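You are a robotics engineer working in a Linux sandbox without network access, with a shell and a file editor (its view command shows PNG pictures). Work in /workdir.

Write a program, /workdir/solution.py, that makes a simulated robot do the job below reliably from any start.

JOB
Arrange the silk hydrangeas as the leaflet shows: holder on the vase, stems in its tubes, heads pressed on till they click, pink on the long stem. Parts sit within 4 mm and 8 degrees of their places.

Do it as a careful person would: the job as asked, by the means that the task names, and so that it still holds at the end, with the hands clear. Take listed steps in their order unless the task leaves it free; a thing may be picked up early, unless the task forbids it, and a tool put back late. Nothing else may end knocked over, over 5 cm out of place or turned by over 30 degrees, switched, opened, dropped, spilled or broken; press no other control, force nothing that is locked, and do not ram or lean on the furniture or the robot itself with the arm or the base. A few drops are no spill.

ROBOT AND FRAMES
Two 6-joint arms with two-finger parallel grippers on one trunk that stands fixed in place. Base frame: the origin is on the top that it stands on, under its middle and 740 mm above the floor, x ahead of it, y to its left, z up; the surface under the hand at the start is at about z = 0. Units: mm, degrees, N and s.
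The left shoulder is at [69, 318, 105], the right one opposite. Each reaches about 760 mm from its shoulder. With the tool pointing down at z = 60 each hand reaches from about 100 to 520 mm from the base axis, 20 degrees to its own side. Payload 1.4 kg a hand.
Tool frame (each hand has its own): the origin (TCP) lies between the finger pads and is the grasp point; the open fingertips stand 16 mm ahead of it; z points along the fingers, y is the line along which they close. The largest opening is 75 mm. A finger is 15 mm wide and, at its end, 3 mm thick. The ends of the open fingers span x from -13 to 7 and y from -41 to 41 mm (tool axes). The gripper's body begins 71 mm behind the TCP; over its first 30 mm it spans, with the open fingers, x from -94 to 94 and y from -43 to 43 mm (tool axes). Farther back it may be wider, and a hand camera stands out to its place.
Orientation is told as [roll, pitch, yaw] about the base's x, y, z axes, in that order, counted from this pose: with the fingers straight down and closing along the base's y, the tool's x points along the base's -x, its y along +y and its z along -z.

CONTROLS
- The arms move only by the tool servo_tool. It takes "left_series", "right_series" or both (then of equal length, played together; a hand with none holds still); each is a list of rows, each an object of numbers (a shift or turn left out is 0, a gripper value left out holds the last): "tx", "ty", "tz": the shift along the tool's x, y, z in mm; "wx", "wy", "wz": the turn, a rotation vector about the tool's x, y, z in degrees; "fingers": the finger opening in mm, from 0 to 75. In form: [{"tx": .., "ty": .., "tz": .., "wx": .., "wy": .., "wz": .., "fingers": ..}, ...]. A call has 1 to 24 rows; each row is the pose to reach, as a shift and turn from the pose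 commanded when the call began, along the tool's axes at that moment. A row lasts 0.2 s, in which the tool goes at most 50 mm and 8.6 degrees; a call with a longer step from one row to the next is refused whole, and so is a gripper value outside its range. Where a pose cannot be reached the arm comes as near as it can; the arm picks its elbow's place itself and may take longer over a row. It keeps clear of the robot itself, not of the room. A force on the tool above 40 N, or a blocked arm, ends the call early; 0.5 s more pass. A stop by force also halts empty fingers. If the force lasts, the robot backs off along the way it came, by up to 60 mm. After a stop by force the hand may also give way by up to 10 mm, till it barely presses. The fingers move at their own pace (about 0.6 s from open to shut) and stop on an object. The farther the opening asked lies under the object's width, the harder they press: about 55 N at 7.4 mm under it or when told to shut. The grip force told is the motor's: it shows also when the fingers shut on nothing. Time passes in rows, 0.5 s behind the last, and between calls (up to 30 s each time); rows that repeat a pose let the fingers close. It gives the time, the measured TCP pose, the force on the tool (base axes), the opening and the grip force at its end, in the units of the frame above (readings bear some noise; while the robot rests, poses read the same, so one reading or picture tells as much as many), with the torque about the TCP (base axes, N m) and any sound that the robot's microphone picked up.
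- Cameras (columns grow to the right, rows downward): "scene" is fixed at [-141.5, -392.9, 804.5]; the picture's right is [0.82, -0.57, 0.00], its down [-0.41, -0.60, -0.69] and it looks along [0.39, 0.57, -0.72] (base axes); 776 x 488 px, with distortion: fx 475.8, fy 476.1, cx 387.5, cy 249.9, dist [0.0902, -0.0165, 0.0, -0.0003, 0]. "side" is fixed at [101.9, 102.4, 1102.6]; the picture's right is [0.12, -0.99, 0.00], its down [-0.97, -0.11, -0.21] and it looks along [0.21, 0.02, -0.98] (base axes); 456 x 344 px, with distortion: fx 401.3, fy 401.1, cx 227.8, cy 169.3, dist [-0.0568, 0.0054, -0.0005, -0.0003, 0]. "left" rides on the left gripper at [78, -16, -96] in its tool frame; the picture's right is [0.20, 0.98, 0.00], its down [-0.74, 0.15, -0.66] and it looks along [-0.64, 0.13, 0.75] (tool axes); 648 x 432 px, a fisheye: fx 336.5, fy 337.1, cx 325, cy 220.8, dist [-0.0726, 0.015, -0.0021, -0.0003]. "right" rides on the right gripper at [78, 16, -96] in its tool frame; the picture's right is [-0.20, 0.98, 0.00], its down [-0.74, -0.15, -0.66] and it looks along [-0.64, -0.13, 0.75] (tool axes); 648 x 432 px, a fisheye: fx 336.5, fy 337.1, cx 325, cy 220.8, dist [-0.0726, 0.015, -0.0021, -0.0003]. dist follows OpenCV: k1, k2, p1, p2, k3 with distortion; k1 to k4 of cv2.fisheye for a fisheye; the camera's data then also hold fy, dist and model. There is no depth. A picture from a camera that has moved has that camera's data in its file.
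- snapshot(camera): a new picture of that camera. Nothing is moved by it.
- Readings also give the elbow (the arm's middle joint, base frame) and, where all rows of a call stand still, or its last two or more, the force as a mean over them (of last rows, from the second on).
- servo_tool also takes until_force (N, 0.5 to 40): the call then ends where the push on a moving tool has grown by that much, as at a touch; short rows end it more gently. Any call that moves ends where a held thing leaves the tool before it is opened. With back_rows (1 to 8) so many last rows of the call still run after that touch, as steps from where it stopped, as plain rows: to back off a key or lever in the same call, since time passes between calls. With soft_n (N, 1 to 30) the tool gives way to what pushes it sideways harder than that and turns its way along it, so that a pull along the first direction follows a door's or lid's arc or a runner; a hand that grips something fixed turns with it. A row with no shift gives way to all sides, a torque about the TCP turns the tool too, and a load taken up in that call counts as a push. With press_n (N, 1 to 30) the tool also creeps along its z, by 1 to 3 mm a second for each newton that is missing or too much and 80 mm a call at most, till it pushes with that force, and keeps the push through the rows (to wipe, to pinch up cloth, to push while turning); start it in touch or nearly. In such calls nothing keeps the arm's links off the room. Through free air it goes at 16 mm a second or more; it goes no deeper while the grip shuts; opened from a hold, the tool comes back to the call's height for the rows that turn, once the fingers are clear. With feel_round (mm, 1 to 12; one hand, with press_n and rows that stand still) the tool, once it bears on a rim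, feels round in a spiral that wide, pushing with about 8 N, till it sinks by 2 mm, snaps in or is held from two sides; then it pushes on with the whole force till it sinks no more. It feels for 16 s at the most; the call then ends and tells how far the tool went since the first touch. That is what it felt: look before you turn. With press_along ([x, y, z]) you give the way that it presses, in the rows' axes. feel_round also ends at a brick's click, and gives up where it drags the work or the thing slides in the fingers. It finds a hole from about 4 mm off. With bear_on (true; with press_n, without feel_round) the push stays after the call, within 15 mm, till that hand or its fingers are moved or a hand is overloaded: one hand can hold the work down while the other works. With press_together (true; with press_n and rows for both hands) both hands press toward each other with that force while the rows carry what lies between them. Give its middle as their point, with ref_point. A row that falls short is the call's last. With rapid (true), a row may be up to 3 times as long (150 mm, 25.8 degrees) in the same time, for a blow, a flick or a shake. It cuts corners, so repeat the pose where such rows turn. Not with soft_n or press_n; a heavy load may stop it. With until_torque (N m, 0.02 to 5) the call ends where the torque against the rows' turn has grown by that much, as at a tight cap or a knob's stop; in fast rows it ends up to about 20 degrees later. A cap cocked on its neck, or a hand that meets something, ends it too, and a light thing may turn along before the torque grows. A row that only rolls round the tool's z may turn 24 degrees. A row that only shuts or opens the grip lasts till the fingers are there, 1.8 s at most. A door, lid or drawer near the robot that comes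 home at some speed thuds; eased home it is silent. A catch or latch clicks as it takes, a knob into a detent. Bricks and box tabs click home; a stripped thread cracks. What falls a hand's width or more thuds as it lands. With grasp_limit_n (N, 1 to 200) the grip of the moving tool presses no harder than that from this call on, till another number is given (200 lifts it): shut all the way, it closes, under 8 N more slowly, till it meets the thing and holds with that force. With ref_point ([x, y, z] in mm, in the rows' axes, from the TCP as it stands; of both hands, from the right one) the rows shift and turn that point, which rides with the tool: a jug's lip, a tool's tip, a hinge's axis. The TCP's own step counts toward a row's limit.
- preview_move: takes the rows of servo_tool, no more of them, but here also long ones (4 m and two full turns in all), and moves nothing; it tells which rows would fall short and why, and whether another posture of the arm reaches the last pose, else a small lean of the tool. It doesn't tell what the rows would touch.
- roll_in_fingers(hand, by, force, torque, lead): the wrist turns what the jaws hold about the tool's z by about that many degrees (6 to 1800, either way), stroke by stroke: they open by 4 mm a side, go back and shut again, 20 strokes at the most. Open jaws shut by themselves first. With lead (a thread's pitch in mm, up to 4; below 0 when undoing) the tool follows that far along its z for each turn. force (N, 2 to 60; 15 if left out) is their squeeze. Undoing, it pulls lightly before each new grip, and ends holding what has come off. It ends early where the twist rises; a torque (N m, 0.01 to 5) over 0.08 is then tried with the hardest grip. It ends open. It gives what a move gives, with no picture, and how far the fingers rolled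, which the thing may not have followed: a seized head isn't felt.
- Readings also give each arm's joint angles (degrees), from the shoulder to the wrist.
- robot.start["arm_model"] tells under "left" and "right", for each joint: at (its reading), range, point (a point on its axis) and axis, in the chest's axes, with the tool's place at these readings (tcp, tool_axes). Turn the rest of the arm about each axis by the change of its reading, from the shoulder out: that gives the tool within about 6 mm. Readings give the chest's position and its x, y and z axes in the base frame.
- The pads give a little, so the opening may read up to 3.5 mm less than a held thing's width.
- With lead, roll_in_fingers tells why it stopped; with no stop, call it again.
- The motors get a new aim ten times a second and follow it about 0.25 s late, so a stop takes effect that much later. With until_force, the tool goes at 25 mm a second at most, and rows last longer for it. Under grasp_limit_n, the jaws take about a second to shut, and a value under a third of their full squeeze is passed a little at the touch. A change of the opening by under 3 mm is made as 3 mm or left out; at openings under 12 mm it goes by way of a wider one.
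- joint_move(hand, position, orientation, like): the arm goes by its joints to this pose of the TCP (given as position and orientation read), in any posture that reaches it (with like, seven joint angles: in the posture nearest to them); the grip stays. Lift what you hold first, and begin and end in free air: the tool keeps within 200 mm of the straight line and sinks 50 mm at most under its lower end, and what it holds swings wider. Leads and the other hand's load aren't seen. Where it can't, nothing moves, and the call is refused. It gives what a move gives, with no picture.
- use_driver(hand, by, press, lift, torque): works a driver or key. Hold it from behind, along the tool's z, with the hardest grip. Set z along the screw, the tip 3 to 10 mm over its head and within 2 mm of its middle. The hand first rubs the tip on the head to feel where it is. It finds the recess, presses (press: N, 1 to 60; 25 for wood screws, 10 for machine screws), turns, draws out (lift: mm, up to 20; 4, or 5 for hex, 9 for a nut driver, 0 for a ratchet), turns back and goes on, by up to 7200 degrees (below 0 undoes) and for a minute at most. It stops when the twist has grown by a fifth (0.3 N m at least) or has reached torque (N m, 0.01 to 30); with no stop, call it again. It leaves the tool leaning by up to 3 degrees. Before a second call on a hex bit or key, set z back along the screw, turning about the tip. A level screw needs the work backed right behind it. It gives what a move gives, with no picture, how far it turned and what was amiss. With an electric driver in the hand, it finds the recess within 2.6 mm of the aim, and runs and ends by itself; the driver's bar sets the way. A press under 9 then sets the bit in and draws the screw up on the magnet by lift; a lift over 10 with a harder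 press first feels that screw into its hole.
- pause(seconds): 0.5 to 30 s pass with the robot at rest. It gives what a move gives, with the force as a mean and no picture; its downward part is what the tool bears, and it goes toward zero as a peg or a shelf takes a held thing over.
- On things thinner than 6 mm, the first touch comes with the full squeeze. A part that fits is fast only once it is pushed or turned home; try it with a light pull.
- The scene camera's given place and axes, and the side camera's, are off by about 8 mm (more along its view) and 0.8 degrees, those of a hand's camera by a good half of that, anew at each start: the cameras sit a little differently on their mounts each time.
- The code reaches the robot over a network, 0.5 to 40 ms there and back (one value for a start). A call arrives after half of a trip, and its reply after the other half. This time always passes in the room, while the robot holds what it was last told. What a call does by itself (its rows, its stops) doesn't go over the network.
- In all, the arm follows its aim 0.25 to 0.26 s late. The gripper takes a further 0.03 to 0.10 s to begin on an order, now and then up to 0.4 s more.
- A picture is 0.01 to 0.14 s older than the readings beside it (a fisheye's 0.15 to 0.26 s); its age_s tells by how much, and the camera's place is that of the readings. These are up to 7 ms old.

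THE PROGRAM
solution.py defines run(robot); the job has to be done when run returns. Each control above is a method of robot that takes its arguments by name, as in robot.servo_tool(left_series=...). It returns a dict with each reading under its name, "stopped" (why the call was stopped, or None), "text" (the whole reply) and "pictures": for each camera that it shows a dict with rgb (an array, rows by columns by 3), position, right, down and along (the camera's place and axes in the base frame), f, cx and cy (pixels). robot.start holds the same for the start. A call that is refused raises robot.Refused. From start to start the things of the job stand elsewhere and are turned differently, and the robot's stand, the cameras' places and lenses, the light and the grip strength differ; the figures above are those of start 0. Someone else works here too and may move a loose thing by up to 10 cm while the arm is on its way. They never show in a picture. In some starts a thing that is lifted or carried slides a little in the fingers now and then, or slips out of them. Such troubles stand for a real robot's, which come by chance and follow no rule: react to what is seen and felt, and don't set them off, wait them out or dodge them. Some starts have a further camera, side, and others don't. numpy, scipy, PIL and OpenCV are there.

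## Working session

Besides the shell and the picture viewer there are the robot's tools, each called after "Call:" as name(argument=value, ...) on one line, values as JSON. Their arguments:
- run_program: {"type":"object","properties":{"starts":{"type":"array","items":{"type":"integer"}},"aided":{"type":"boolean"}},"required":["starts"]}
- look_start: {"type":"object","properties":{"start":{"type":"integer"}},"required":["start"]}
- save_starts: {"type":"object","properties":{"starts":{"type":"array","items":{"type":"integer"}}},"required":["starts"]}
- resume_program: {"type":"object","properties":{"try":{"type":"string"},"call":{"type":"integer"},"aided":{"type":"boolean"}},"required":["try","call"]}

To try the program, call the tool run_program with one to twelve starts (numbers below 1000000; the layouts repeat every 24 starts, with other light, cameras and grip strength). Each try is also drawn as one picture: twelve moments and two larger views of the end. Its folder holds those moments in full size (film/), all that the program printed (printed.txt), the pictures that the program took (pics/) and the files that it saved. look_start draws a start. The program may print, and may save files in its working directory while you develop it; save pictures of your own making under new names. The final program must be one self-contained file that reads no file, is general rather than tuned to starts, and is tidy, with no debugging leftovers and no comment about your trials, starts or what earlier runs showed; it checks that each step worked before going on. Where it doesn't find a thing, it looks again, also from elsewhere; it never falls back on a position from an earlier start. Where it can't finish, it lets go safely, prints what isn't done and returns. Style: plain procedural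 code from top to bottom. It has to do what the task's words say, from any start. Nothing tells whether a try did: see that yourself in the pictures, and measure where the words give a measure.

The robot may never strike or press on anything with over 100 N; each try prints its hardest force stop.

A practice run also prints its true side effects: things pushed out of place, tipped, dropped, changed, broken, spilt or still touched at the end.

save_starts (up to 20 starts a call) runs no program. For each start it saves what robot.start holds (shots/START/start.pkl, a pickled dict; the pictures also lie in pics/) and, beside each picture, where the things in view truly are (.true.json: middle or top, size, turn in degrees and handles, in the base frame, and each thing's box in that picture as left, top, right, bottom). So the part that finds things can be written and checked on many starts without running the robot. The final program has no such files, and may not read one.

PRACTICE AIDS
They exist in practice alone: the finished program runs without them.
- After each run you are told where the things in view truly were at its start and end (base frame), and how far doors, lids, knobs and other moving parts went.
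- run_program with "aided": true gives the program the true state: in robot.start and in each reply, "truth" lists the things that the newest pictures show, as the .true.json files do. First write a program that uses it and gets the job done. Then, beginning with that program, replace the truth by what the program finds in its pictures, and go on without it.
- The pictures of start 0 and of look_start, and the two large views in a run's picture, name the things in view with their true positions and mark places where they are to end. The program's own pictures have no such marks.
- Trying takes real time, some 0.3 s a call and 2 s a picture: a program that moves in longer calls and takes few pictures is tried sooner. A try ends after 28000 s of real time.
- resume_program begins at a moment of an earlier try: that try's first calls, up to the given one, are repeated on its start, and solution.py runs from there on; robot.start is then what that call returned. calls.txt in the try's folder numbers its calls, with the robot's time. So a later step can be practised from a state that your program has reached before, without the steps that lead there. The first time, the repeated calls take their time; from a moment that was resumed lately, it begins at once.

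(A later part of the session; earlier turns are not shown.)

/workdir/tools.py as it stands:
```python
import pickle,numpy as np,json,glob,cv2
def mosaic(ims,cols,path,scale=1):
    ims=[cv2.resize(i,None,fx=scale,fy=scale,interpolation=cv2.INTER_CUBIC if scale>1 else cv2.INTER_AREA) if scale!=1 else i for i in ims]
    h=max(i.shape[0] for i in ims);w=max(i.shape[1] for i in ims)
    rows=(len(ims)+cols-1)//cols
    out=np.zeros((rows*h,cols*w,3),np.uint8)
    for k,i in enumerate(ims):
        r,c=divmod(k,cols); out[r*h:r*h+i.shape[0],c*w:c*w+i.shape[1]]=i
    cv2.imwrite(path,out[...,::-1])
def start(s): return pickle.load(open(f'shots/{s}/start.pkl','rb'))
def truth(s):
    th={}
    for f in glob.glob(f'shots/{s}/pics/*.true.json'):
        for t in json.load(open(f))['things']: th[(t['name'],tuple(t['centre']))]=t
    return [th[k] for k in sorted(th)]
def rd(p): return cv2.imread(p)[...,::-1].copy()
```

View /workdir/tmp/a.png

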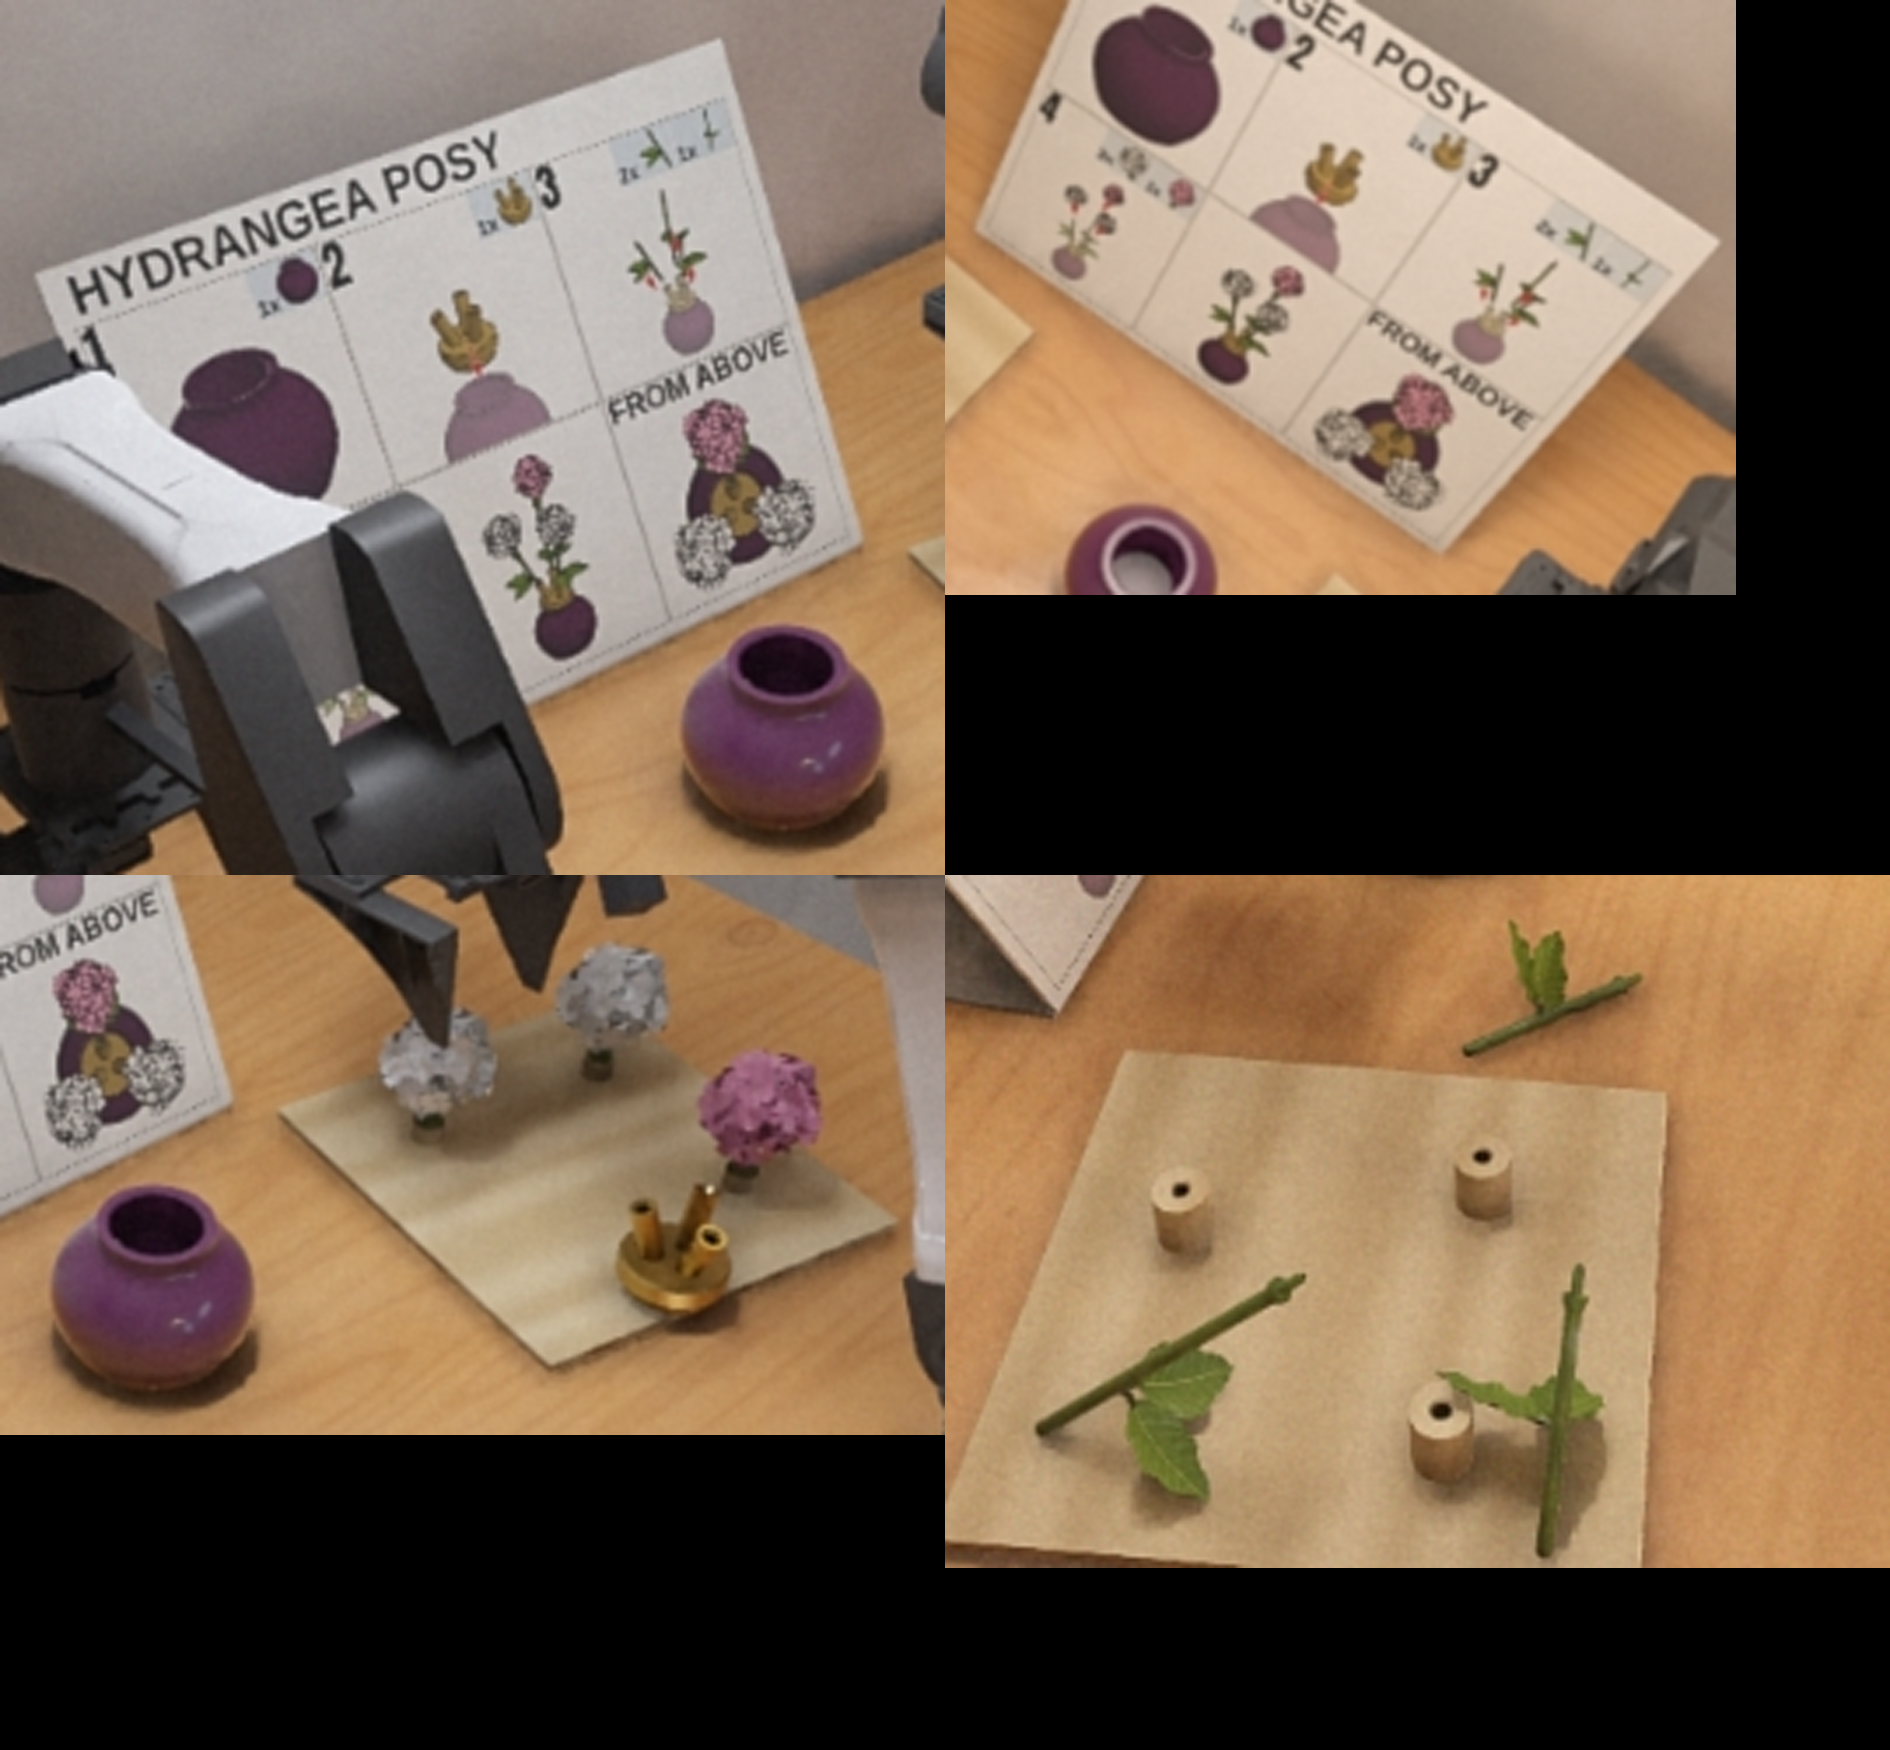

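View /workdir/runs/003_start9/pics/000_scene.png

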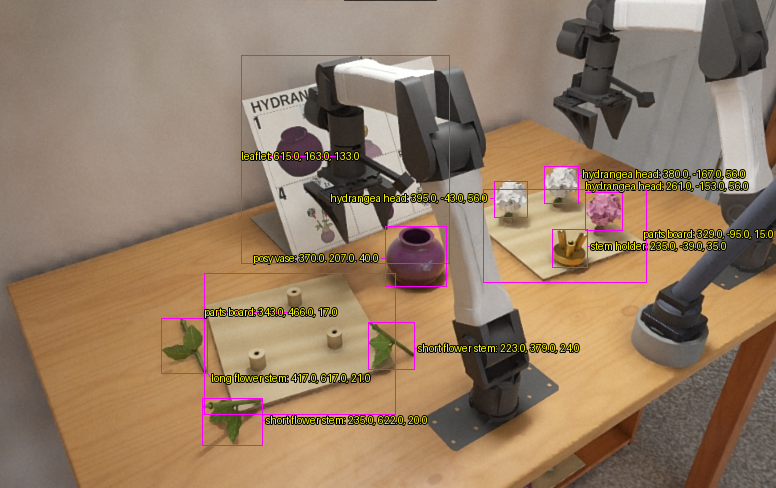

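```bash
cd /workdir; cat > kin0.py <<'E'
from tools import *
from scipy.spatial.transform import Rotation as Rot
np.set_printoptions(precision=3,suppress=True,linewidth=150)
def canon(m,qref):
    idx=[0,1,3,4,5,6]
    P=np.array(m['point'])[idx];A=np.array(m['axis'])[idx];at=np.array(m['at'])[idx]
    A/=np.linalg.norm(A,axis=1)[:,None]
    R=np.eye(3);t=np.zeros(3);PP=[];AA=[]
    for p,a,d in zip(P,A,qref-at):
        PP.append(R@p+t);AA.append(R@a)
        r=Rot.from_rotvec(a*np.radians(d)).as_matrix()
        t=t+R@(p-r@p);R=R@r
    return np.array(PP),np.array(AA),R@np.array(m['tcp'])+t,R@np.array(m['tool_axes']).T
for s in [0,1,13]:
  for h in ['left','right']:
    P,A,tcp,R=canon(start(s)['arm_model'][h],np.array([0,0,90,90,90,0.]))
    print(s,h);print(np.c_[P,A]);print(tcp,R.T.ravel())
E
python3 kin0.py
```

```text
0 left
[[ 60.    300.    -40.9     0.      0.     -1.   ]
 [ 79.994 299.976  -0.     -0.      1.      0.   ]
 [ 80.015 299.973 264.004  -0.      1.      0.   ]
 [324.951 300.007 324.035  -0.      1.     -0.   ]
 [364.536 300.039 249.983   1.      0.      0.   ]
 [324.987 300.026 214.733  -0.     -0.      1.   ]]
[281.019 300.003  83.778] [-1.  0. -0. -0.  1.  0.  0.  0. -1.]
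0 right
[[  60.    -300.     -40.9      0.       0.       1.   ]
 [  80.001 -299.964   -0.      -0.       1.       0.   ]
 [  79.943 -300.019  264.012   -0.       1.       0.   ]
 [ 325.02  -299.984  323.996   -0.       1.       0.   ]
 [ 364.492 -299.995  250.014   -1.      -0.      -0.   ]
 [ 325.029 -299.972  214.771    0.      -0.      -1.   ]]
[ 280.995 -299.993   83.702] [-1. -0. -0. -0.  1. -0.  0. -0. -1.]
1 left
[[ 60.    300.    -40.9     0.      0.     -1.   ]
 [ 80.001 300.009  -0.     -0.      1.      0.   ]
 [ 80.037 299.979 264.023  -0.      1.      0.   ]
 [324.931 300.018 324.084  -0.      1.      0.   ]
 [364.433 300.024 250.053   1.      0.      0.   ]
 [324.964 300.034 214.778  -0.     -0.      1.   ]]
[281.009 299.986  83.745] [-1. -0.  0. -0.  1.  0.  0.  0. -1.]
1 right
[[  60.    -300.     -40.9      0.       0.       1.   ]
 [  80.001 -299.943   -0.      -0.       1.       0.   ]
 [  79.989 -299.972  264.012   -0.       1.      -0.   ]
 [ 324.958 -299.972  324.035   -0.       1.      -0.   ]
 [ 364.484 -299.943  249.98    -1.      -0.       0.   ]
 [ 324.945 -300.036  214.708   -0.       0.      -1.   ]]
[ 281.001 -300.009   83.704] [-1.  0.  0. -0.  1.  0. -0.  0. -1.]
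13 left
[[ 60.    300.    -40.9     0.      0.     -1.   ]
 [ 80.001 299.999  -0.     -0.      1.      0.   ]
 [ 79.949 300.011 264.071  -0.      1.      0.   ]
 [324.968 300.017 323.975  -0.      1.      0.   ]
 [364.437 300.002 250.031   1.      0.      0.   ]
 [324.948 300.049 214.766  -0.      0.      1.   ]]
[280.989 300.022  83.731] [-1. -0. -0. -0.  1. -0.  0. -0. -1.]
13 right
[[  60.    -300.     -40.9      0.       0.       1.   ]
 [  80.001 -299.972    0.       0.       1.       0.   ]
 [  80.051 -299.95   264.043    0.       1.      -0.   ]
 [ 325.084 -299.976  323.976    0.       1.       0.   ]
 [ 364.507 -300.028  249.985   -1.      -0.       0.   ]
 [ 324.992 -299.989  214.668   -0.      -0.      -1.   ]]
[ 280.963 -300.026   83.688] [-1.  0.  0.  0.  1. -0. -0. -0. -1.]
```

```bash
cd /workdir; cat > lib0.py <<'E'
import numpy as np, pickle, time, cv2
from scipy.spatial.transform import Rotation as Rot
np.set_printoptions(precision=2,suppress=True,linewidth=170)
DOWN=np.diag([-1.,1,-1])
BASE={'left':np.array([60.,300,105]),'right':np.array([60.,-300,105])}
LO=np.array([-148,-88,2,-88,-88,-118.]);HI=np.array([148,118,175,88,88,118.])
def rx(a): return Rot.from_rotvec([np.radians(a),0,0]).as_matrix()
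def ry(a): return Rot.from_rotvec([0,np.radians(a),0]).as_matrix()
def rz(a): return Rot.from_rotvec([0,0,np.radians(a)]).as_matrix()
def joints(r,h):
    q=np.array(r[h+'_joint angles'],float)[[0,1,3,4,5,6]];q[4]-=90
    if h=='left': q[[0,4,5]]*=-1
    return q
def fk(h,q,full=False):
    R1=rz(q[0]);p2=BASE[h]+R1@[20,0,0]
    R2=R1@ry(q[1]);p3=p2+R2@[0,0,264]
    R3=R2@ry(q[2]-90);p4=p3+R3@[245,0,60]
    R4=R3@ry(q[3]-90);p5=p4+R4@[0,0,-74]
    R5=R4@rx(-q[4]);R6=R5@rz(-q[5]);R=R6@DOWN
    p=p5+R@[44,0,166.3]
    if full: return p,R,[BASE[h],p2,p3,p4,p5,p5],[R1[:,2],R2[:,1],R3[:,1],R4[:,1],-R5[:,0],-R6[:,2]]
    return p,R
def ik(h,p,R):
    w=p-R@[44,0,166.3]-BASE[h]
    a1=np.degrees(np.arctan2(w[1],w[0]))
    M=rz(-a1)@R@DOWN
    pit,a5,a6=Rot.from_matrix(M).as_euler('YXZ',degrees=True)
    v=rz(-a1)@w-[20,0,0]+ry(pit)@[0,0,74]
    L=np.hypot(245,60);d=np.hypot(v[0],v[2])
    c=(d*d-264**2-L*L)/(2*264*L)
    if abs(c)>1: return None
    b=np.arccos(c)
    a2=np.degrees(np.arctan2(v[0],v[2])-np.arctan2(L*np.sin(b),264+L*np.cos(b)))
    a3=np.degrees(b+np.arctan2(60,245))
    return np.array([a1,a2,a3,pit+180-a2-a3,-a5,-a6])
def ok(q,m=0): return q is not None and np.all(q>=LO+m) and np.all(q<=HI-m)
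def pose(r,h): return np.array(r[h+'_position'],float),Rot.from_euler('xyz',r[h+'_orientation'],degrees=True).as_matrix()@DOWN
def rv(R): return Rot.from_matrix(R).as_rotvec(degrees=True)
S={}
def init(robot):
    S.update(robot=robot,log=[('start',{},robot.start,None)],r=robot.start,cmd={h:pose(robot.start,h) for h in BASE})
def call(name,**k):
    t=time.time();r=getattr(S['robot'],name)(**k)
    S['log'].append((name,k,r,dict(S['cmd'])));S['dt']=time.time()-t
    if 'left_position' in r: S['r']=r
    return r
def rows(h,path,fingers=None):
    p0,R0=S['cmd'][h];out=[]
    for p,R in path:
        t=R0.T@(p-p0);w=rv(R0.T@R)
        d=dict(zip(['tx','ty','tz','wx','wy','wz'],map(float,[*t,*w])))
        if fingers is not None:d['fingers']=fingers
        out.append(d)
    return out
def play(h,path,fingers=None,**k):
    for i in range(0,len(path),24):
        rs=rows(h,path[i:i+24],fingers);S['cmd'][h]=path[i:i+24][-1]
        r=call('servo_tool',**{h+'_series':rs},**k)
        if r['stopped']: print('STOPPED',r['stopped']);break
    return r
def goq(h,q,fingers=None,**k):
    q0=ik(h,*S['cmd'][h]);n=1
    while True:
        path=[fk(h,q0+(q-q0)*i/n) for i in range(n+1)]
        if all(np.linalg.norm(a[0]-b[0])<35 and np.linalg.norm(rv(a[1].T@b[1]))<8 for a,b in zip(path,path[1:])):break
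        n+=1
    return play(h,path[1:],fingers,**k)
def line(h,p,R,fingers=None,step=30,**k):
    p0,R0=S['cmd'][h];w=rv(R0.T@R);p=np.array(p,float)
    n=int(max(np.linalg.norm(p-p0)/step,np.linalg.norm(w)/8))+1
    return play(h,[(p0+(p-p0)*i/n,R0@Rot.from_rotvec(w*i/n,degrees=True).as_matrix()) for i in range(1,n+1)],fingers,**k)
def save(): pickle.dump(S['log'],open('log.pkl','wb'))
def rep(h,tag=''):
    p,R=pose(S['r'],h);pc,Rc=S['cmd'][h]
    print(tag,h,'t',S['r']['t'],'dt %.1f'%S['dt'],'cmd',pc,'dp',p-pc,'dR',rv(R@Rc.T),'dq',joints(S['r'],h)-ik(h,pc,Rc),'F',S['r'][h+'_force'],list(S['r'].get('pictures',{})))
CAM={'left':(np.array([78,-16,-96.]),np.array([-0.64,0.13,0.75])),'right':(np.array([78,16,-96.]),np.array([-0.64,-0.13,0.75]))}
def aim(h,target,R,dist):
    c,a=CAM[h];return np.array(target,float)-R@(c+a/np.linalg.norm(a)*dist)
E
python3 -c "
from lib0 import *
from tools import *
for s in [0,13]:
  for h in BASE:
    d=start(s);q=joints(d,h);p,R=pose(d,h);p2,R2=fk(h,q);print(p-p2,rv(R@R2.T),ik(h,p,R)-q)
    c=d['pictures'][h];print(R.T@(c['position']-p),R.T@c['right'],R.T@c['down'],R.T@c['along'])
for tgt,h,R,dist in [((235,-39,35),'right',rz(60)@ry(15),170),((235,-39,35),'right',rz(45)@ry(0),170),((395,-43,56),'right',rz(40),170),((417,617,21),'left',rz(40)@ry(15),170),((370,207,80),'left',rz(-20)@ry(15),170),((600,163,150),'left',rz(-15)@ry(-20),230)]:
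    p=aim(h,tgt,R,dist);print(p,ik(h,p,R))
"
cat > solution.py <<'E'
import sys; sys.path.insert(0,'/workdir')
from lib0 import *
def run(robot):
    init(robot)
    import os; print(os.getcwd())
    r=call('servo_tool',left_series=[{'tz':0}]); print(r['text']); print(r.keys()); rep('left')
    h='left'
    for d in [(0,0,20),(1,0,0),(1,0,0),(1,0,0),(2,0,0),(-2,0,0),(-2,0,0),(-2,0,0),(0,1,0),(0,1,0),(0,2,0),(0,0,-2),(0,0,-2),(0,0,-2),(0,0,-2),(0,0,20)]:
        line(h,S['cmd'][h][0]+d,S['cmd'][h][1]); rep(h,str(d))
    r=call('pause',seconds=1);rep(h,'pause'); print(r['text'])
    r=call('snapshot',camera='left'); print(r['text'],S['dt'],r.keys())
    r=call('preview_move',left_series=[{'tz':-200}]); print(r['text'],r.keys())
    R=rz(-15)@ry(-20);line(h,aim(h,(600,163,150),R,230),R);rep(h);call('snapshot',camera=h)
    R=rz(-20)@ry(0);line(h,[300,260,160],R);rep(h);call('snapshot',camera=h)
    R=rz(40)@ry(10);line(h,[350,550,130],R);line(h,aim(h,(417,617,21),R,190),R);rep(h);call('snapshot',camera=h)
    h='right'
    line(h,[350,-280,150],DOWN);
    save()
E
sed -i 's/R=rz(\([-0-9]*\))@ry(\([-0-9]*\));/R=rz(\1)@ry(\2)@DOWN;/' solution.py; python3 -c "
from lib0 import *
for tgt,h,R,dist in [((235,-39,35),'right',rz(60)@ry(15),170),((235,-39,35),'right',rz(45)@ry(0),170),((395,-43,56),'right',rz(40),170),((417,617,21),'left',rz(40)@ry(10),190),((370,207,80),'left',rz(-20)@ry(15),170),((600,163,150),'left',rz(-15)@ry(-20),230)]:
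    R=R@DOWN;p=aim(h,tgt,R,dist);print(p,ik(h,p,R))
"
```

```text
[ 0.09 -0.39 -0.1 ] [-0.09  0.07 -0.  ] [-0.05  0.04 -0.01  0.09 -0.02 -0.05]
[ 78.01 -17.66 -96.75] [ 0.2   0.98 -0.  ] [-0.74  0.15 -0.66] [-0.64  0.13  0.75]
[-0.31 -0.04  0.19] [ 0.01 -0.01 -0.1 ] [-0.02 -0.08  0.07  0.   -0.02  0.08]
[ 77.73  15.75 -97.06] [-0.2   0.98  0.  ] [-0.74 -0.15 -0.66] [-0.64 -0.13  0.75]
[0.14 0.31 0.27] [-0.01 -0.01  0.  ] [ 0.05  0.03 -0.1   0.07  0.01  0.05]
[ 77.91 -15.18 -96.7 ] [ 0.2   0.98 -0.  ] [-0.74  0.15 -0.66] [-0.64  0.13  0.75]
[ 0.05 -0.25  0.25] [-0.09 -0.02 -0.  ] [ 0.   -0.02 -0.03 -0.01  0.05  0.  ]
[ 78.64  16.69 -96.91] [-0.2   0.98 -0.  ] [-0.74 -0.15 -0.66] [-0.64 -0.13  0.75]
[240.61 -16.84  -4.24] [  56.6   107.85   95.03 -187.91   -0.88    3.28]
[252.81 -12.39   2.79] [ 57.77 110.59  74.94 174.46  -0.   -12.77]
[415.06 -18.05  23.79] [ 38.29 117.83  37.74 204.43  -0.     1.71]
[437.85 626.37 -18.24] [  40.99  122.89   33.55 -141.44    0.26   -0.95]
[388.54 193.63  40.76] [ -17.26   97.85  105.22 -188.08    0.71   -2.64]
[685.5  125.53 101.16] None
[218.61 -54.94  74.24] [57.75 28.91 84.23 81.84  0.58 -2.18]
[208.39 -56.81  67.21] [ 56.8   13.47 102.71  63.82  -0.    11.8 ]
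[366.94 -58.42  88.21] [38.39 38.08 62.11 79.81 -0.   -1.61]
[395.57 587.48  75.26] None
[347.2  208.68 119.24] [-18.16  30.47  71.6   92.92  -0.48   1.78]
[507.22 173.3  198.84] None
```

```bash
cd /workdir; cat > solution.py <<'E'
import sys; sys.path.insert(0,'/workdir')
from lib0 import *
def view(h,tgt,yaw,tilt,dist):
    R=rz(yaw)@ry(-tilt)@DOWN;p=aim(h,tgt,R,dist);q=ik(h,p,R)
    if not ok(q): print('bad',tgt,yaw,tilt,p,q);return
    goq(h,q);rep(h);call('snapshot',camera=h)
def run(robot):
    init(robot)
    import os; print(os.getcwd())
    r=call('servo_tool',left_series=[{'tz':0}]); print(r['text']); print(r.keys()); rep('left')
    h='left'
    for d in [(0,0,20),(1,0,0),(1,0,0),(1,0,0),(2,0,0),(-2,0,0),(-2,0,0),(-2,0,0),(0,1,0),(0,1,0),(0,2,0),(0,0,-2),(0,0,-2),(0,0,-2),(0,0,-2),(0,0,20)]:
        line(h,S['cmd'][h][0]+d,S['cmd'][h][1]); rep(h,str(d))
    r=call('pause',seconds=1);rep(h,'pause'); print(r['text'])
    r=call('snapshot',camera='left'); print(r['text'],S['dt'],r.keys())
    r=call('preview_move',left_series=[{'tz':-200}]); print(r['text'],r.keys())
    view(h,(600,163,150),-15,25,250)
    view(h,(370,207,80),-20,10,200)
    view(h,(223,379,24),20,0,220)
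    view(h,(223,379,24),20,0,160)
    view(h,(223,379,24),20,0,220)
    view(h,(417,617,21),40,10,220)
    view(h,(417,617,21),40,10,165)
    view(h,(417,617,21),40,10,220)
    view(h,(235,622,20),60,0,220)
    view(h,(235,622,20),60,0,160)
    view(h,(235,622,20),60,0,220)
    h='right'
    line(h,[350,-280,160],DOWN);
    view(h,(235,-39,35),57,0,240)
    view(h,(235,-39,35),57,-10,165)
    view(h,(235,-39,35),57,0,240)
    save()
E
```

```text
(no output)
```

Call:
run_program(starts=[9], aided=true)

```text
start 9: the program ran to its end; ended at 35 s after 49 calls; force stops 0; side effects: none; picture: runs/004_start9/film.png
truly, at the start (base frame, mm): posy vase middle [370.0, 207.0, 40.0], turned -108.0 degrees; stem holder middle [235.0, -39.0, 35.0], turned 158.0 degrees; long flower stem middle [417.0, 617.0, 21.0], turned 86.0 degrees; short flower stem middle [235.0, 622.0, 20.0], turned 101.0 degrees; short flower stem middle [223.0, 379.0, 24.0], turned 62.0 degrees; hydrangea head middle [261.0, -153.0, 56.0], turned -97.0 degrees; hydrangea head middle [395.0, -43.0, 56.0], turned -97.0 degrees; hydrangea head middle [380.0, -167.0, 56.0], turned -97.0 degrees; parts board middle [343.0, 466.0, 17.0], turned -102.0 degrees; parts board middle [329.0, -95.0, 15.0], turned -97.0 degrees; leaflet middle [615.0, 163.0, 133.0], turned -90.0 degrees
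truly, at the end (base frame, mm): posy vase middle [370.0, 207.0, 40.0], turned -108.0 degrees; stem holder middle [235.0, -39.0, 35.0], turned 158.0 degrees; long flower stem middle [417.0, 617.0, 21.0], turned 86.0 degrees; short flower stem middle [235.0, 622.0, 20.0], turned 101.0 degrees; short flower stem middle [223.0, 379.0, 24.0], turned 62.0 degrees; hydrangea head middle [261.0, -153.0, 56.0], turned -97.0 degrees; hydrangea head middle [395.0, -43.0, 56.0], turned -97.0 degrees; hydrangea head middle [380.0, -167.0, 56.0], turned -97.0 degrees; parts board middle [329.0, -95.0, 15.0], turned -97.0 degrees; parts board middle [343.0, 466.0, 17.0], turned -102.0 degrees
['stopped', 'text', 'taken', 'truth', 'pictures'])
left hand would fall short: row 1 (row 1: joint 4 at its end (1 is at the shoulder); short by 197.0 mm and 0.0 degrees; no clear posture reaches the last pose from here) dict_keys(['stopped', 'text', 'left hand would fall short', 'truth', 'pictures'])
 left t 15.7 dt 1.1 cmd [485.34 176.45 198.84] dp [-5.34 -0.15  5.46] dR [-0.47  0.33 -0.25] dq [ 0.08 -0.56 -0.45  1.31  0.64  0.06] F [-0.8, 0.8, 0.6] []
 left t 17.6 dt 1.4 cmd [310.66 217.8  125.19] dp [-3.06  0.7  -0.49] dR [0.37 1.35 0.98] dq [ 0.05  0.59 -0.42  1.23 -0.1  -0.92] F [3.9, -0.6, 1.7] []
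 left t 19.6 dt 1.1 cmd [167.62 345.26  93.92] dp [4.28 1.64 2.18] dR [ 0.26 -0.44 -0.9 ] dq [-0.34  0.54 -0.91 -0.13 -0.1   0.56] F [2.0, -0.7, 1.5] []
 left t 20.5 dt 0.7 cmd [201.22 365.84  48.67] dp [-13.12 -10.24  25.43] dR [ 0.13 -0.06  0.3 ] dq [-1.2  -5.35 -2.16  7.41 -0.1  -1.5 ] F [0.7, -0.3, 2.1] []
 left t 21.4 dt 0.7 cmd [167.62 345.26  93.92] dp [-10.62  -7.46  17.08] dR [ 0.37 -0.72 -0.4 ] dq [-1.34 -3.76 -2.01  5.07  0.   -0.94] F [-1.1, 1.6, -3.0] []
 left t 24.0 dt 2.1 cmd [367.94 559.17  78.81] dp [-19.64 -15.17  21.19] dR [-0.31  0.52 -0.18] dq [ 0.12 -5.52  3.27  2.74 -0.01  0.32] F [-4.7, -4.3, -1.8] []
 left t 24.9 dt 0.7 cmd [395.53 591.72  44.11] dp [-18.23 -16.02  21.89] dR [-0.44  0.68  0.32] dq [-0.07 -5.85  4.73  1.92 -0.17 -0.36] F [-5.4, -5.1, -3.0] []
 left t 25.9 dt 0.7 cmd [367.94 559.17  78.81] dp [-10.64  -3.67  21.59] dR [ 0.65 -0.63  0.02] dq [ 0.52 -3.62  0.47  2.24 -0.01  0.62] F [4.6, 3.5, 2.6] []
 left t 27.4 dt 1.2 cmd [214.26 560.56  89.92] dp [-11.96  -2.96  19.48] dR [ 0.36  0.02 -0.3 ] dq [ 1.35 -2.45 -1.29  3.54 -0.2   1.65] F [2.6, 4.6, 1.5] []
 left t 28.4 dt 0.7 cmd [226.77 597.92  44.67] dp [-17.07 -19.12  22.43] dR [-1.29  0.97  0.3 ] dq [ 0.83 -4.98  2.21  4.27 -0.2   0.53] F [-3.1, -4.9, -3.2] []
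 left t 29.3 dt 0.7 cmd [214.26 560.56  89.92] dp [-12.76  -1.46  22.38] dR [ 1.4  -0.58 -0.1 ] dq [ 1.55 -3.45 -0.99  2.94 -0.2   1.75] F [0.7, 3.9, 2.4] []
 right t 32.8 dt 1.7 cmd [180.47 -94.75 120.  ] dp [-0.57  1.25 -0.3 ] dR [-0.43  0.99  0.5 ] dq [ 0.01  0.96 -0.76  0.7  -0.6  -0.49] F [1.4, 3.8, 2.1] []
 right t 33.9 dt 0.9 cmd [217.9 -55.1  67.9] dp [-5.4 -2.1  0.4] dR [-0.06  0.27 -0.74] dq [ 0.35 -0.87  1.3  -0.24 -0.37  0.95] F [-2.7, -4.6, -2.4] []
 right t 35.0 dt 0.9 cmd [180.47 -94.75 120.  ] dp [1.93 2.65 1.3 ] dR [0.52 0.26 0.6 ] dq [-0.29  0.36 -0.76 -0.   -0.5  -0.79] F [2.7, 2.6, 1.8] []
```

```bash
cd /workdir; ls runs/004_start9 runs/004_start9/pics | head -70; cut -c1-230 runs/004_start9/printed.txt | grep -v '^right_\|^chest\|^left_[a-z]*:' | head -60; sed -n 20,40p runs/004_start9/calls.txt | cut -c1-200
```

```text
runs/004_start9:
calls.txt
film
film.png
log.pkl
pics
printed.txt
solution.py

runs/004_start9/pics:
000_left.json
000_left.png
000_right.json
000_right.png
000_scene.json
000_scene.png
000_side.json
000_side.png
021_left.json
021_left.png
025_left.json
025_left.png
027_left.json
027_left.png
029_left.json
029_left.png
031_left.json
031_left.png
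034_left.json
034_left.png
036_left.json
036_left.png
038_left.json
038_left.png
040_left.json
040_left.png
043_left.json
043_left.png
045_left.json
045_left.png
047_left.json
047_left.png
051_right.json
051_right.png
053_right.json
053_right.png
055_right.json
055_right.png
/workdir/runs/004_start9
t: 0.8
left_mean force: [0.05, -0.26, 0.2]
left_ft_torque: [-0.01, 0.01, 0.0]
left_gripper_width: 75.1
left_grasp_force: 0.2
left_joint angles: [0.5, 25.3, 0.0, 76.0, 79.4, 89.3, 0.8]
left joints allow a turn about the tool's z of: [120.0, -120.0]
dict_keys(['stopped', 'text', 't', 'left_position', 'left_orientation', 'left_force', 'left_mean force', 'left_ft_torque', 'left_gripper_width', 'left_grasp_force', 'left_joint angles', 'left_elbow', 'right_position', 'right_orien
 left t 0.8 dt 0.5 cmd [398.  294.9 115.1] dp [ 0.1 -0.3  0. ] dR [0. 0. 0.] dq [-0.09 -0.02  0.11 -0.07 -0.01  0.01] F [0.4, -0.8, 0.0] []
(0, 0, 20) left t 1.5 dt 0.5 cmd [398.  294.9 135.1] dp [ 2.3 -0.7 -2.1] dR [ 0.01 -0.9  -0.1 ] dq [-0.09 -0.46  1.   -1.53 -0.01 -0.09] F [-3.2, 0.6, -2.5] []
(1, 0, 0) left t 2.2 dt 0.4 cmd [399.  294.9 135.1] dp [-1.2 -0.5  0. ] dR [ 0.  -0.4 -0.1] dq [-0.09 -0.71  1.07 -0.75 -0.01 -0.09] F [-5.5, -0.4, -3.6] []
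(1, 0, 0) left t 3.1 dt 0.7 cmd [400.  294.9 135.1] dp [-0.9 -0.6  2.5] dR [ 0.01 -0.8  -0.  ] dq [-0.09 -0.97  0.75 -0.57 -0.01  0.01] F [-6.7, 0.0, -3.0] []
(1, 0, 0) left t 3.9 dt 0.4 cmd [401.  294.9 135.1] dp [-1.8 -0.5  1.7] dR [ 0.  -0.6 -0. ] dq [-0.09 -1.13  1.13 -0.69 -0.01  0.01] F [-6.8, 0.5, -3.3] []
(2, 0, 0) left t 4.6 dt 0.5 cmd [403.  294.9 135.1] dp [-1.7 -0.6  1.9] dR [ 0.  -0.7 -0.1] dq [-0.1  -1.05  1.   -0.64 -0.01 -0.1 ] F [-8.0, -0.9, -3.2] []
(-2, 0, 0) left t 5.3 dt 0.4 cmd [401.  294.9 135.1] dp [ 0.1 -0.6  2.1] dR [ 0.  -0.7 -0.1] dq [-0.09 -0.53  0.23 -0.29 -0.01 -0.09] F [-3.3, 0.9, -0.7] []
(-2, 0, 0) left t 6.0 dt 1.4 cmd [399.  294.9 135.1] dp [ 2.3 -0.5  2.2] dR [ 0.  -0.7 -0. ] dq [-0.09 -0.01 -0.53 -0.05 -0.01 -0.09] F [1.7, 0.1, 0.5] []
(-2, 0, 0) left t 6.7 dt 0.6 cmd [397.  294.9 135.1] dp [ 1.5 -0.2 -0.6] dR [-0.   0.1 -0. ] dq [-0.09  0.5  -0.48  0.09 -0.01  0.01] F [3.4, 0.2, 1.7] []
(0, 1, 0) left t 7.5 dt 0.5 cmd [397.  295.9 135.1] dp [ 1.3 -0.9 -0.6] dR [-0.   0.1 -0. ] dq [-0.14  0.5  -0.48  0.18 -0.01 -0.14] F [3.6, -0.3, 1.5] []
(0, 1, 0) left t 8.2 dt 0.5 cmd [397.  296.9 135.1] dp [ 1.2 -1.7 -0.6] dR [-0.   0.2 -0. ] dq [-0.29  0.5  -0.48  0.18 -0.01 -0.29] F [2.0, -0.7, 0.7] []
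(0, 2, 0) left t 8.9 dt 0.4 cmd [397.  298.9 135.1] dp [ 1.3 -2.5 -0.9] dR [-0.   0.1  0.2] dq [-0.39  0.4  -0.47  0.18 -0.   -0.59] F [4.2, -0.5, 1.8] []
(0, 0, -2) left t 9.6 dt 0.5 cmd [397.  298.9 133.1] dp [ 0.8 -1.8  0.6] dR [-0.   0.3  0.3] dq [-0.29  0.46 -0.82  0.56 -0.   -0.59] F [5.2, -0.7, 2.6] []
(0, 0, -2) left t 10.3 dt 0.5 cmd [397.  298.9 131.1] dp [ 0.7 -1.8  0. ] dR [-0.   0.4  0.2] dq [-0.29  0.62 -0.76  0.55 -0.   -0.49] F [4.1, -0.5, 1.9] []
(0, 0, -2) left t 11.1 dt 1.3 cmd [397.  298.9 129.1] dp [ 0.9 -1.9  0.1] dR [-0.   0.4  0.2] dq [-0.29  0.67 -0.8   0.53 -0.   -0.49] F [4.8, -0.4, 1.6] []
(0, 0, -2) left t 11.8 dt 0.4 cmd [397.  298.9 127.1] dp [ 0.6 -1.7 -0.8] dR [-0.   0.5  0.3] dq [-0.29  0.72 -0.62  0.51 -0.   -0.49] F [3.8, -0.4, 2.0] []
(0, 0, 20) left t 12.5 dt 0.4 cmd [397.  298.9 147.1] dp [ 2.4 -2.3 -4.6] dR [ 0.  -0.5  0.2] dq [-0.29 -0.08  1.08 -1.5  -0.   -0.49] F [-1.4, -0.1, -1.3] []
pause left t 14.0 dt 0.8 cmd [397.  298.9 147.1] dp [-0.7 -2.  -3.7] dR [-0.   0.3  0.2] dq [-0.29 -0.08  1.08 -0.7  -0.   -0.49] F [-2.4, -0.6, -2.0] []
t: 14.0
left_mean force: [-2.45, -0.66, -2.54]
left_ft_torque: [-0.01, -0.06, 0.07]
left_gripper_width: 75.1
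left_grasp_force: 0.0
left_joint angles: [0.1, 25.9, 0.0, 68.7, 86.4, 89.3, 0.7]
taken 1.3479738235473633 dict_keys(['stopped', 'text', 'taken', 'truth', 'pictures'])
left hand would fall short: row 1 (row 1: joint 4 at its end (1 is at the shoulder); short by 197.0 mm and 0.0 degrees; no clear posture reaches the last pose from here) dict_keys(['stopped', 'text', 'left hand would fall short', 
 left t 15.7 dt 1.1 cmd [485.34 176.45 198.84] dp [-5.34 -0.15  5.46] dR [-0.47  0.33 -0.25] dq [ 0.08 -0.56 -0.45  1.31  0.64  0.06] F [-0.8, 0.8, 0.6] []
 left t 17.6 dt 1.4 cmd [310.66 217.8  125.19] dp [-3.06  0.7  -0.49] dR [0.37 1.35 0.98] dq [ 0.05  0.59 -0.42  1.23 -0.1  -0.92] F [3.9, -0.6, 1.7] []
 left t 19.6 dt 1.1 cmd [167.62 345.26  93.92] dp [4.28 1.64 2.18] dR [ 0.26 -0.44 -0.9 ] dq [-0.34  0.54 -0.91 -0.13 -0.1   0.56] F [2.0, -0.7, 1.5] []
 left t 20.5 dt 0.7 cmd [201.22 365.84  48.67] dp [-13.12 -10.24  25.43] dR [ 0.13 -0.06  0.3 ] dq [-1.2  -5.35 -2.16  7.41 -0.1  -1.5 ] F [0.7, -0.3, 2.1] []
 left t 21.4 dt 0.7 cmd [167.62 345.26  93.92] dp [-10.62  -7.46  17.08] dR [ 0.37 -0.72 -0.4 ] dq [-1.34 -3.76 -2.01  5.07  0.   -0.94] F [-1.1, 1.6, -3.0] []
 left t 24.0 dt 2.1 cmd [367.94 559.17  78.81] dp [-19.64 -15.17  21.19] dR [-0.31  0.52 -0.18] dq [ 0.12 -5.52  3.27  2.74 -0.01  0.32] F [-4.7, -4.3, -1.8] []
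 left t 24.9 dt 0.7 cmd [395.53 591.72  44.11] dp [-18.23 -16.02  21.89] dR [-0.44  0.68  0.32] dq [-0.07 -5.85  4.73  1.92 -0.17 -0.36] F [-5.4, -5.1, -3.0] []
 left t 25.9 dt 0.7 cmd [367.94 559.17  78.81] dp [-10.64  -3.67  21.59] dR [ 0.65 -0.63  0.02] dq [ 0.52 -3.62  0.47  2.24 -0.01  0.62] F [4.6, 3.5, 2.6] []
 left t 27.4 dt 1.2 cmd [214.26 560.56  89.92] dp [-11.96  -2.96  19.48] dR [ 0.36  0.02 -0.3 ] dq [ 1.35 -2.45 -1.29  3.54 -0.2   1.65] F [2.6, 4.6, 1.5] []
 left t 28.4 dt 0.7 cmd [226.77 597.92  44.67] dp [-17.07 -19.12  22.43] dR [-1.29  0.97  0.3 ] dq [ 0.83 -4.98  2.21  4.27 -0.2   0.53] F [-3.1, -4.9, -3.2] []
 left t 29.3 dt 0.7 cmd [214.26 560.56  89.92] dp [-12.76  -1.46  22.38] dR [ 1.4  -0.58 -0.1 ] dq [ 1.55 -3.45 -0.99  2.94 -0.2   1.75] F [0.7, 3.9, 2.4] []
 right t 32.8 dt 1.7 cmd [180.47 -94.75 120.  ] dp [-0.57  1.25 -0.3 ] dR [-0.43  0.99  0.5 ] dq [ 0.01  0.96 -0.76  0.7  -0.6  -0.49] F [1.4, 3.8, 2.1] []
 right t 33.9 dt 0.9 cmd [217.9 -55.1  67.9] dp [-5.4 -2.1  0.4] dR [-0.06  0.27 -0.74] dq [ 0.35 -0.87  1.3  -0.24 -0.37  0.95] F [-2.7, -4.6, -2.4] []
 right t 35.0 dt 0.9 cmd [180.47 -94.75 120.  ] dp [1.93 2.65 1.3 ] dR [0.52 0.26 0.6 ] dq [-0.29  0.36 -0.76 -0.   -0.5  -0.79] F [2.7, 2.6, 1.8] []
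20 14.0 s preview_move
21 15.7 s servo_tool
22 15.7 s snapshot
23 17.6 s servo_tool
24 17.6 s snapshot
25 19.6 s servo_tool
26 19.6 s snapshot
27 20.5 s servo_tool
28 20.5 s snapshot
29 21.4 s servo_tool
30 21.4 s snapshot
31 24.0 s servo_tool
32 24.0 s snapshot
33 24.9 s servo_tool
34 24.9 s snapshot
35 25.9 s servo_tool
36 25.9 s snapshot
37 27.4 s servo_tool
38 27.4 s snapshot
39 28.4 s servo_tool
40 28.4 s snapshot
```

```bash
cd /workdir; python3 -c "
import pickle
L=pickle.load(open('runs/004_start9/log.pkl','rb'))
for i in [25,27]:
    print(L[i][0],L[i][1]);print(L[i][2]['text'])
print(L[26][2]['truth'])
from tools import *
mosaic([L[i][2]['pictures']['left']['rgb'] for i in [22,24,28,34,40]]+[L[46][2]['pictures']['right']['rgb']],2,'tmp/a.png',1.4)
"
```

```text
servo_tool {'left_series': [{'tx': 23.554825201592422, 'ty': 23.7520298614805, 'tz': -1.8487235742267543, 'wx': -0.9287043303320539, 'wy': 1.4276824197955955, 'wz': -5.6422390742873905}, {'tx': 49.03256776320974, 'ty': 42.915261275584605, 'tz': -3.2773905426454593, 'wx': -1.7145774453826135, 'wy': 2.848671657039095, 'wz': -11.306572899482546}, {'tx': 75.71330216152484, 'ty': 57.41050375458875, 'tz': -4.16502409829657, 'wx': -2.357286544722921, 'wy': 4.255526000596546, 'wz': -16.991239661678975}, {'tx': 102.88683275279142, 'ty': 67.26796802403234, 'tz': -4.395368531566533, 'wx': -2.856517457357141, 'wy': 5.640744080349011, 'wz': -22.69444932715063}, {'tx': 129.86850112429815, 'ty': 72.62302980711691, 'tz': -3.8596452739775255, 'wx': -3.211975877951885, 'wy': 6.996737902620351, 'wz': -28.41437057882666}, {'tx': 156.0140364513693, 'ty': 73.70966068475634, 'tz': -2.4591297617234296, 'wx': -3.423389607647163, 'wy': 8.315805422974606, 'wz': -34.149117093552846}, {'tx': 180.73311630524628, 'ty': 70.85171702037314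, 'tz': -0.10749062363548961, 'wx': -3.49051184656843, 'wy': 9.5901024807856, 'wz': -39.89673296968513}]}
t: 19.6
left_position: [171.9, 346.9, 96.1]
left_orientation: [0.1, -0.5, 19.1]
left_force: [2.0, -0.7, 1.5]
left_ft_torque: [0.02, -0.05, -0.06]
left_gripper_width: 75.1
left_grasp_force: 0.1
left_joint angles: [-21.7, -24.4, 0.0, 130.1, 73.8, 90.1, -2.6]
left_elbow: [-22.9, 267.0, 345.1]
right_position: [397.0, -294.8, 121.8]
right_orientation: [0.7, 1.4, -0.5]
right_force: [-0.6, 0.3, -0.9]
right_ft_torque: [0.02, 0.0, 0.01]
right_gripper_width: 75.1
right_grasp_force: 0.0
right_joint angles: [0.4, 25.9, 0.0, 73.7, 81.8, 89.3, 0.9]
right_elbow: [194.8, -299.1, 343.0]
left joints allow a turn about the tool's z of: [90.0, -90.0]
chest position: [-0.1, -0.0, 104.7]
chest axes: [[1.0, 0.0, 0.0], [0.0, 1.0, 0.0], [0.0, 0.0, 1.0]]
servo_tool {'left_series': [{'tx': -20.886742912486454, 'ty': 3.68784027971435, 'tz': 21.72555387554266, 'wx': -5.607503440229173e-16, 'wy': -1.5801529177993036e-14, 'wz': -7.353017672293224e-15}, {'tx': -38.61295852726795, 'ty': 7.843257200851277, 'tz': 45.24956077414208, 'wx': -1.0024985665013109e-15, 'wy': -9.341330674265628e-15, 'wz': -5.666834872918379e-15}]}
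t: 20.5
left_position: [188.1, 355.6, 74.1]
left_orientation: [0.1, -0.1, 20.3]
left_force: [0.7, -0.3, 2.1]
left_ft_torque: [-0.02, 0.03, 0.01]
left_gripper_width: 75.1
left_grasp_force: 0.2
left_joint angles: [-22.7, -18.9, 0.0, 131.9, 66.9, 90.1, -2.4]
left_elbow: [-1.0, 275.0, 355.1]
left hand out of reach, approached as far as the arm can: row 2 (row 2: the arm would meet the robot's body; short by 28.0 mm and 0.0 degrees)
right_position: [397.0, -294.8, 121.8]
right_orientation: [0.7, 1.4, -0.5]
right_force: [0.2, -0.3, 0.2]
right_ft_torque: [0.0, -0.02, 0.01]
right_gripper_width: 75.1
right_grasp_force: 0.1
right_joint angles: [0.4, 25.9, 0.0, 73.7, 81.8, 89.3, 0.9]
right_elbow: [194.8, -299.1, 343.0]
left joints allow a turn about the tool's z of: [0.0, -120.0]
chest position: [-0.1, -0.0, 104.7]
chest axes: [[1.0, 0.0, 0.0], [0.0, 1.0, 0.0], [0.0, 0.0, 1.0]]
[{'name': 'posy vase', 'centre': [370.0, 207.0, 40.0], 'size': [108.0, 108.0, 80.0], 'yaw': -108.0, 'tilt': 0, 'foot_top_z': [0.0, 80.0]}, {'name': 'stem holder', 'centre': [235.0, -39.0, 35.0], 'size': [58.0, 58.0, 54.0], 'yaw': 158.0, 'tilt': 0, 'foot_top_z': [8.0, 62.0]}, {'name': 'long flower stem', 'centre': [417.0, 617.0, 21.0], 'size': [49.0, 59.0, 136.0], 'yaw': 86.0, 'tilt': 89, 'foot_top_z': [-17.0, 58.0]}, {'name': 'short flower stem', 'centre': [235.0, 622.0, 20.0], 'size': [49.0, 59.0, 99.0], 'yaw': 101.0, 'tilt': 57, 'foot_top_z': [-27.0, 68.0]}, {'name': 'short flower stem', 'centre': [223.0, 379.0, 24.0], 'size': [49.0, 59.0, 99.0], 'yaw': 62.0, 'tilt': 43, 'foot_top_z': [-29.0, 78.0]}, {'name': 'hydrangea head', 'centre': [261.0, -153.0, 56.0], 'size': [56.0, 54.0, 71.0], 'yaw': -97.0, 'tilt': 0, 'foot_top_z': [20.0, 91.0]}, {'name': 'hydrangea head', 'centre': [395.0, -43.0, 56.0], 'size':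 [56.0, 54.0, 71.0], 'yaw': -97.0, 'tilt': 0, 'foot_top_z': [20.0, 91.0]}, {'name': 'hydrangea head', 'centre': [380.0, -167.0, 56.0], 'size': [56.0, 54.0, 71.0], 'yaw': -97.0, 'tilt': 0, 'foot_top_z': [20.0, 91.0]}, {'name': 'parts board', 'centre': [343.0, 466.0, 17.0], 'size': [240.0, 250.0, 34.0], 'yaw': -102.0, 'tilt': 0, 'foot_top_z': [0.0, 34.0]}, {'name': 'parts board', 'centre': [329.0, -95.0, 15.0], 'size': [240.0, 250.0, 29.0], 'yaw': -97.0, 'tilt': 0, 'foot_top_z': [0.0, 29.0]}]Traceback (most recent call last):
  File "<string>", line 8, in <module>
    mosaic([L[i][2]['pictures']['left']['rgb'] for i in [22,24,28,34,40]]+[L[46][2]['pictures']['right']['rgb']],2,'tmp/a.png',1.4)
                                                                           ~~~~~~~~~~~~~~~~~~~~^^^^^^^^^
KeyError: 'right'
```

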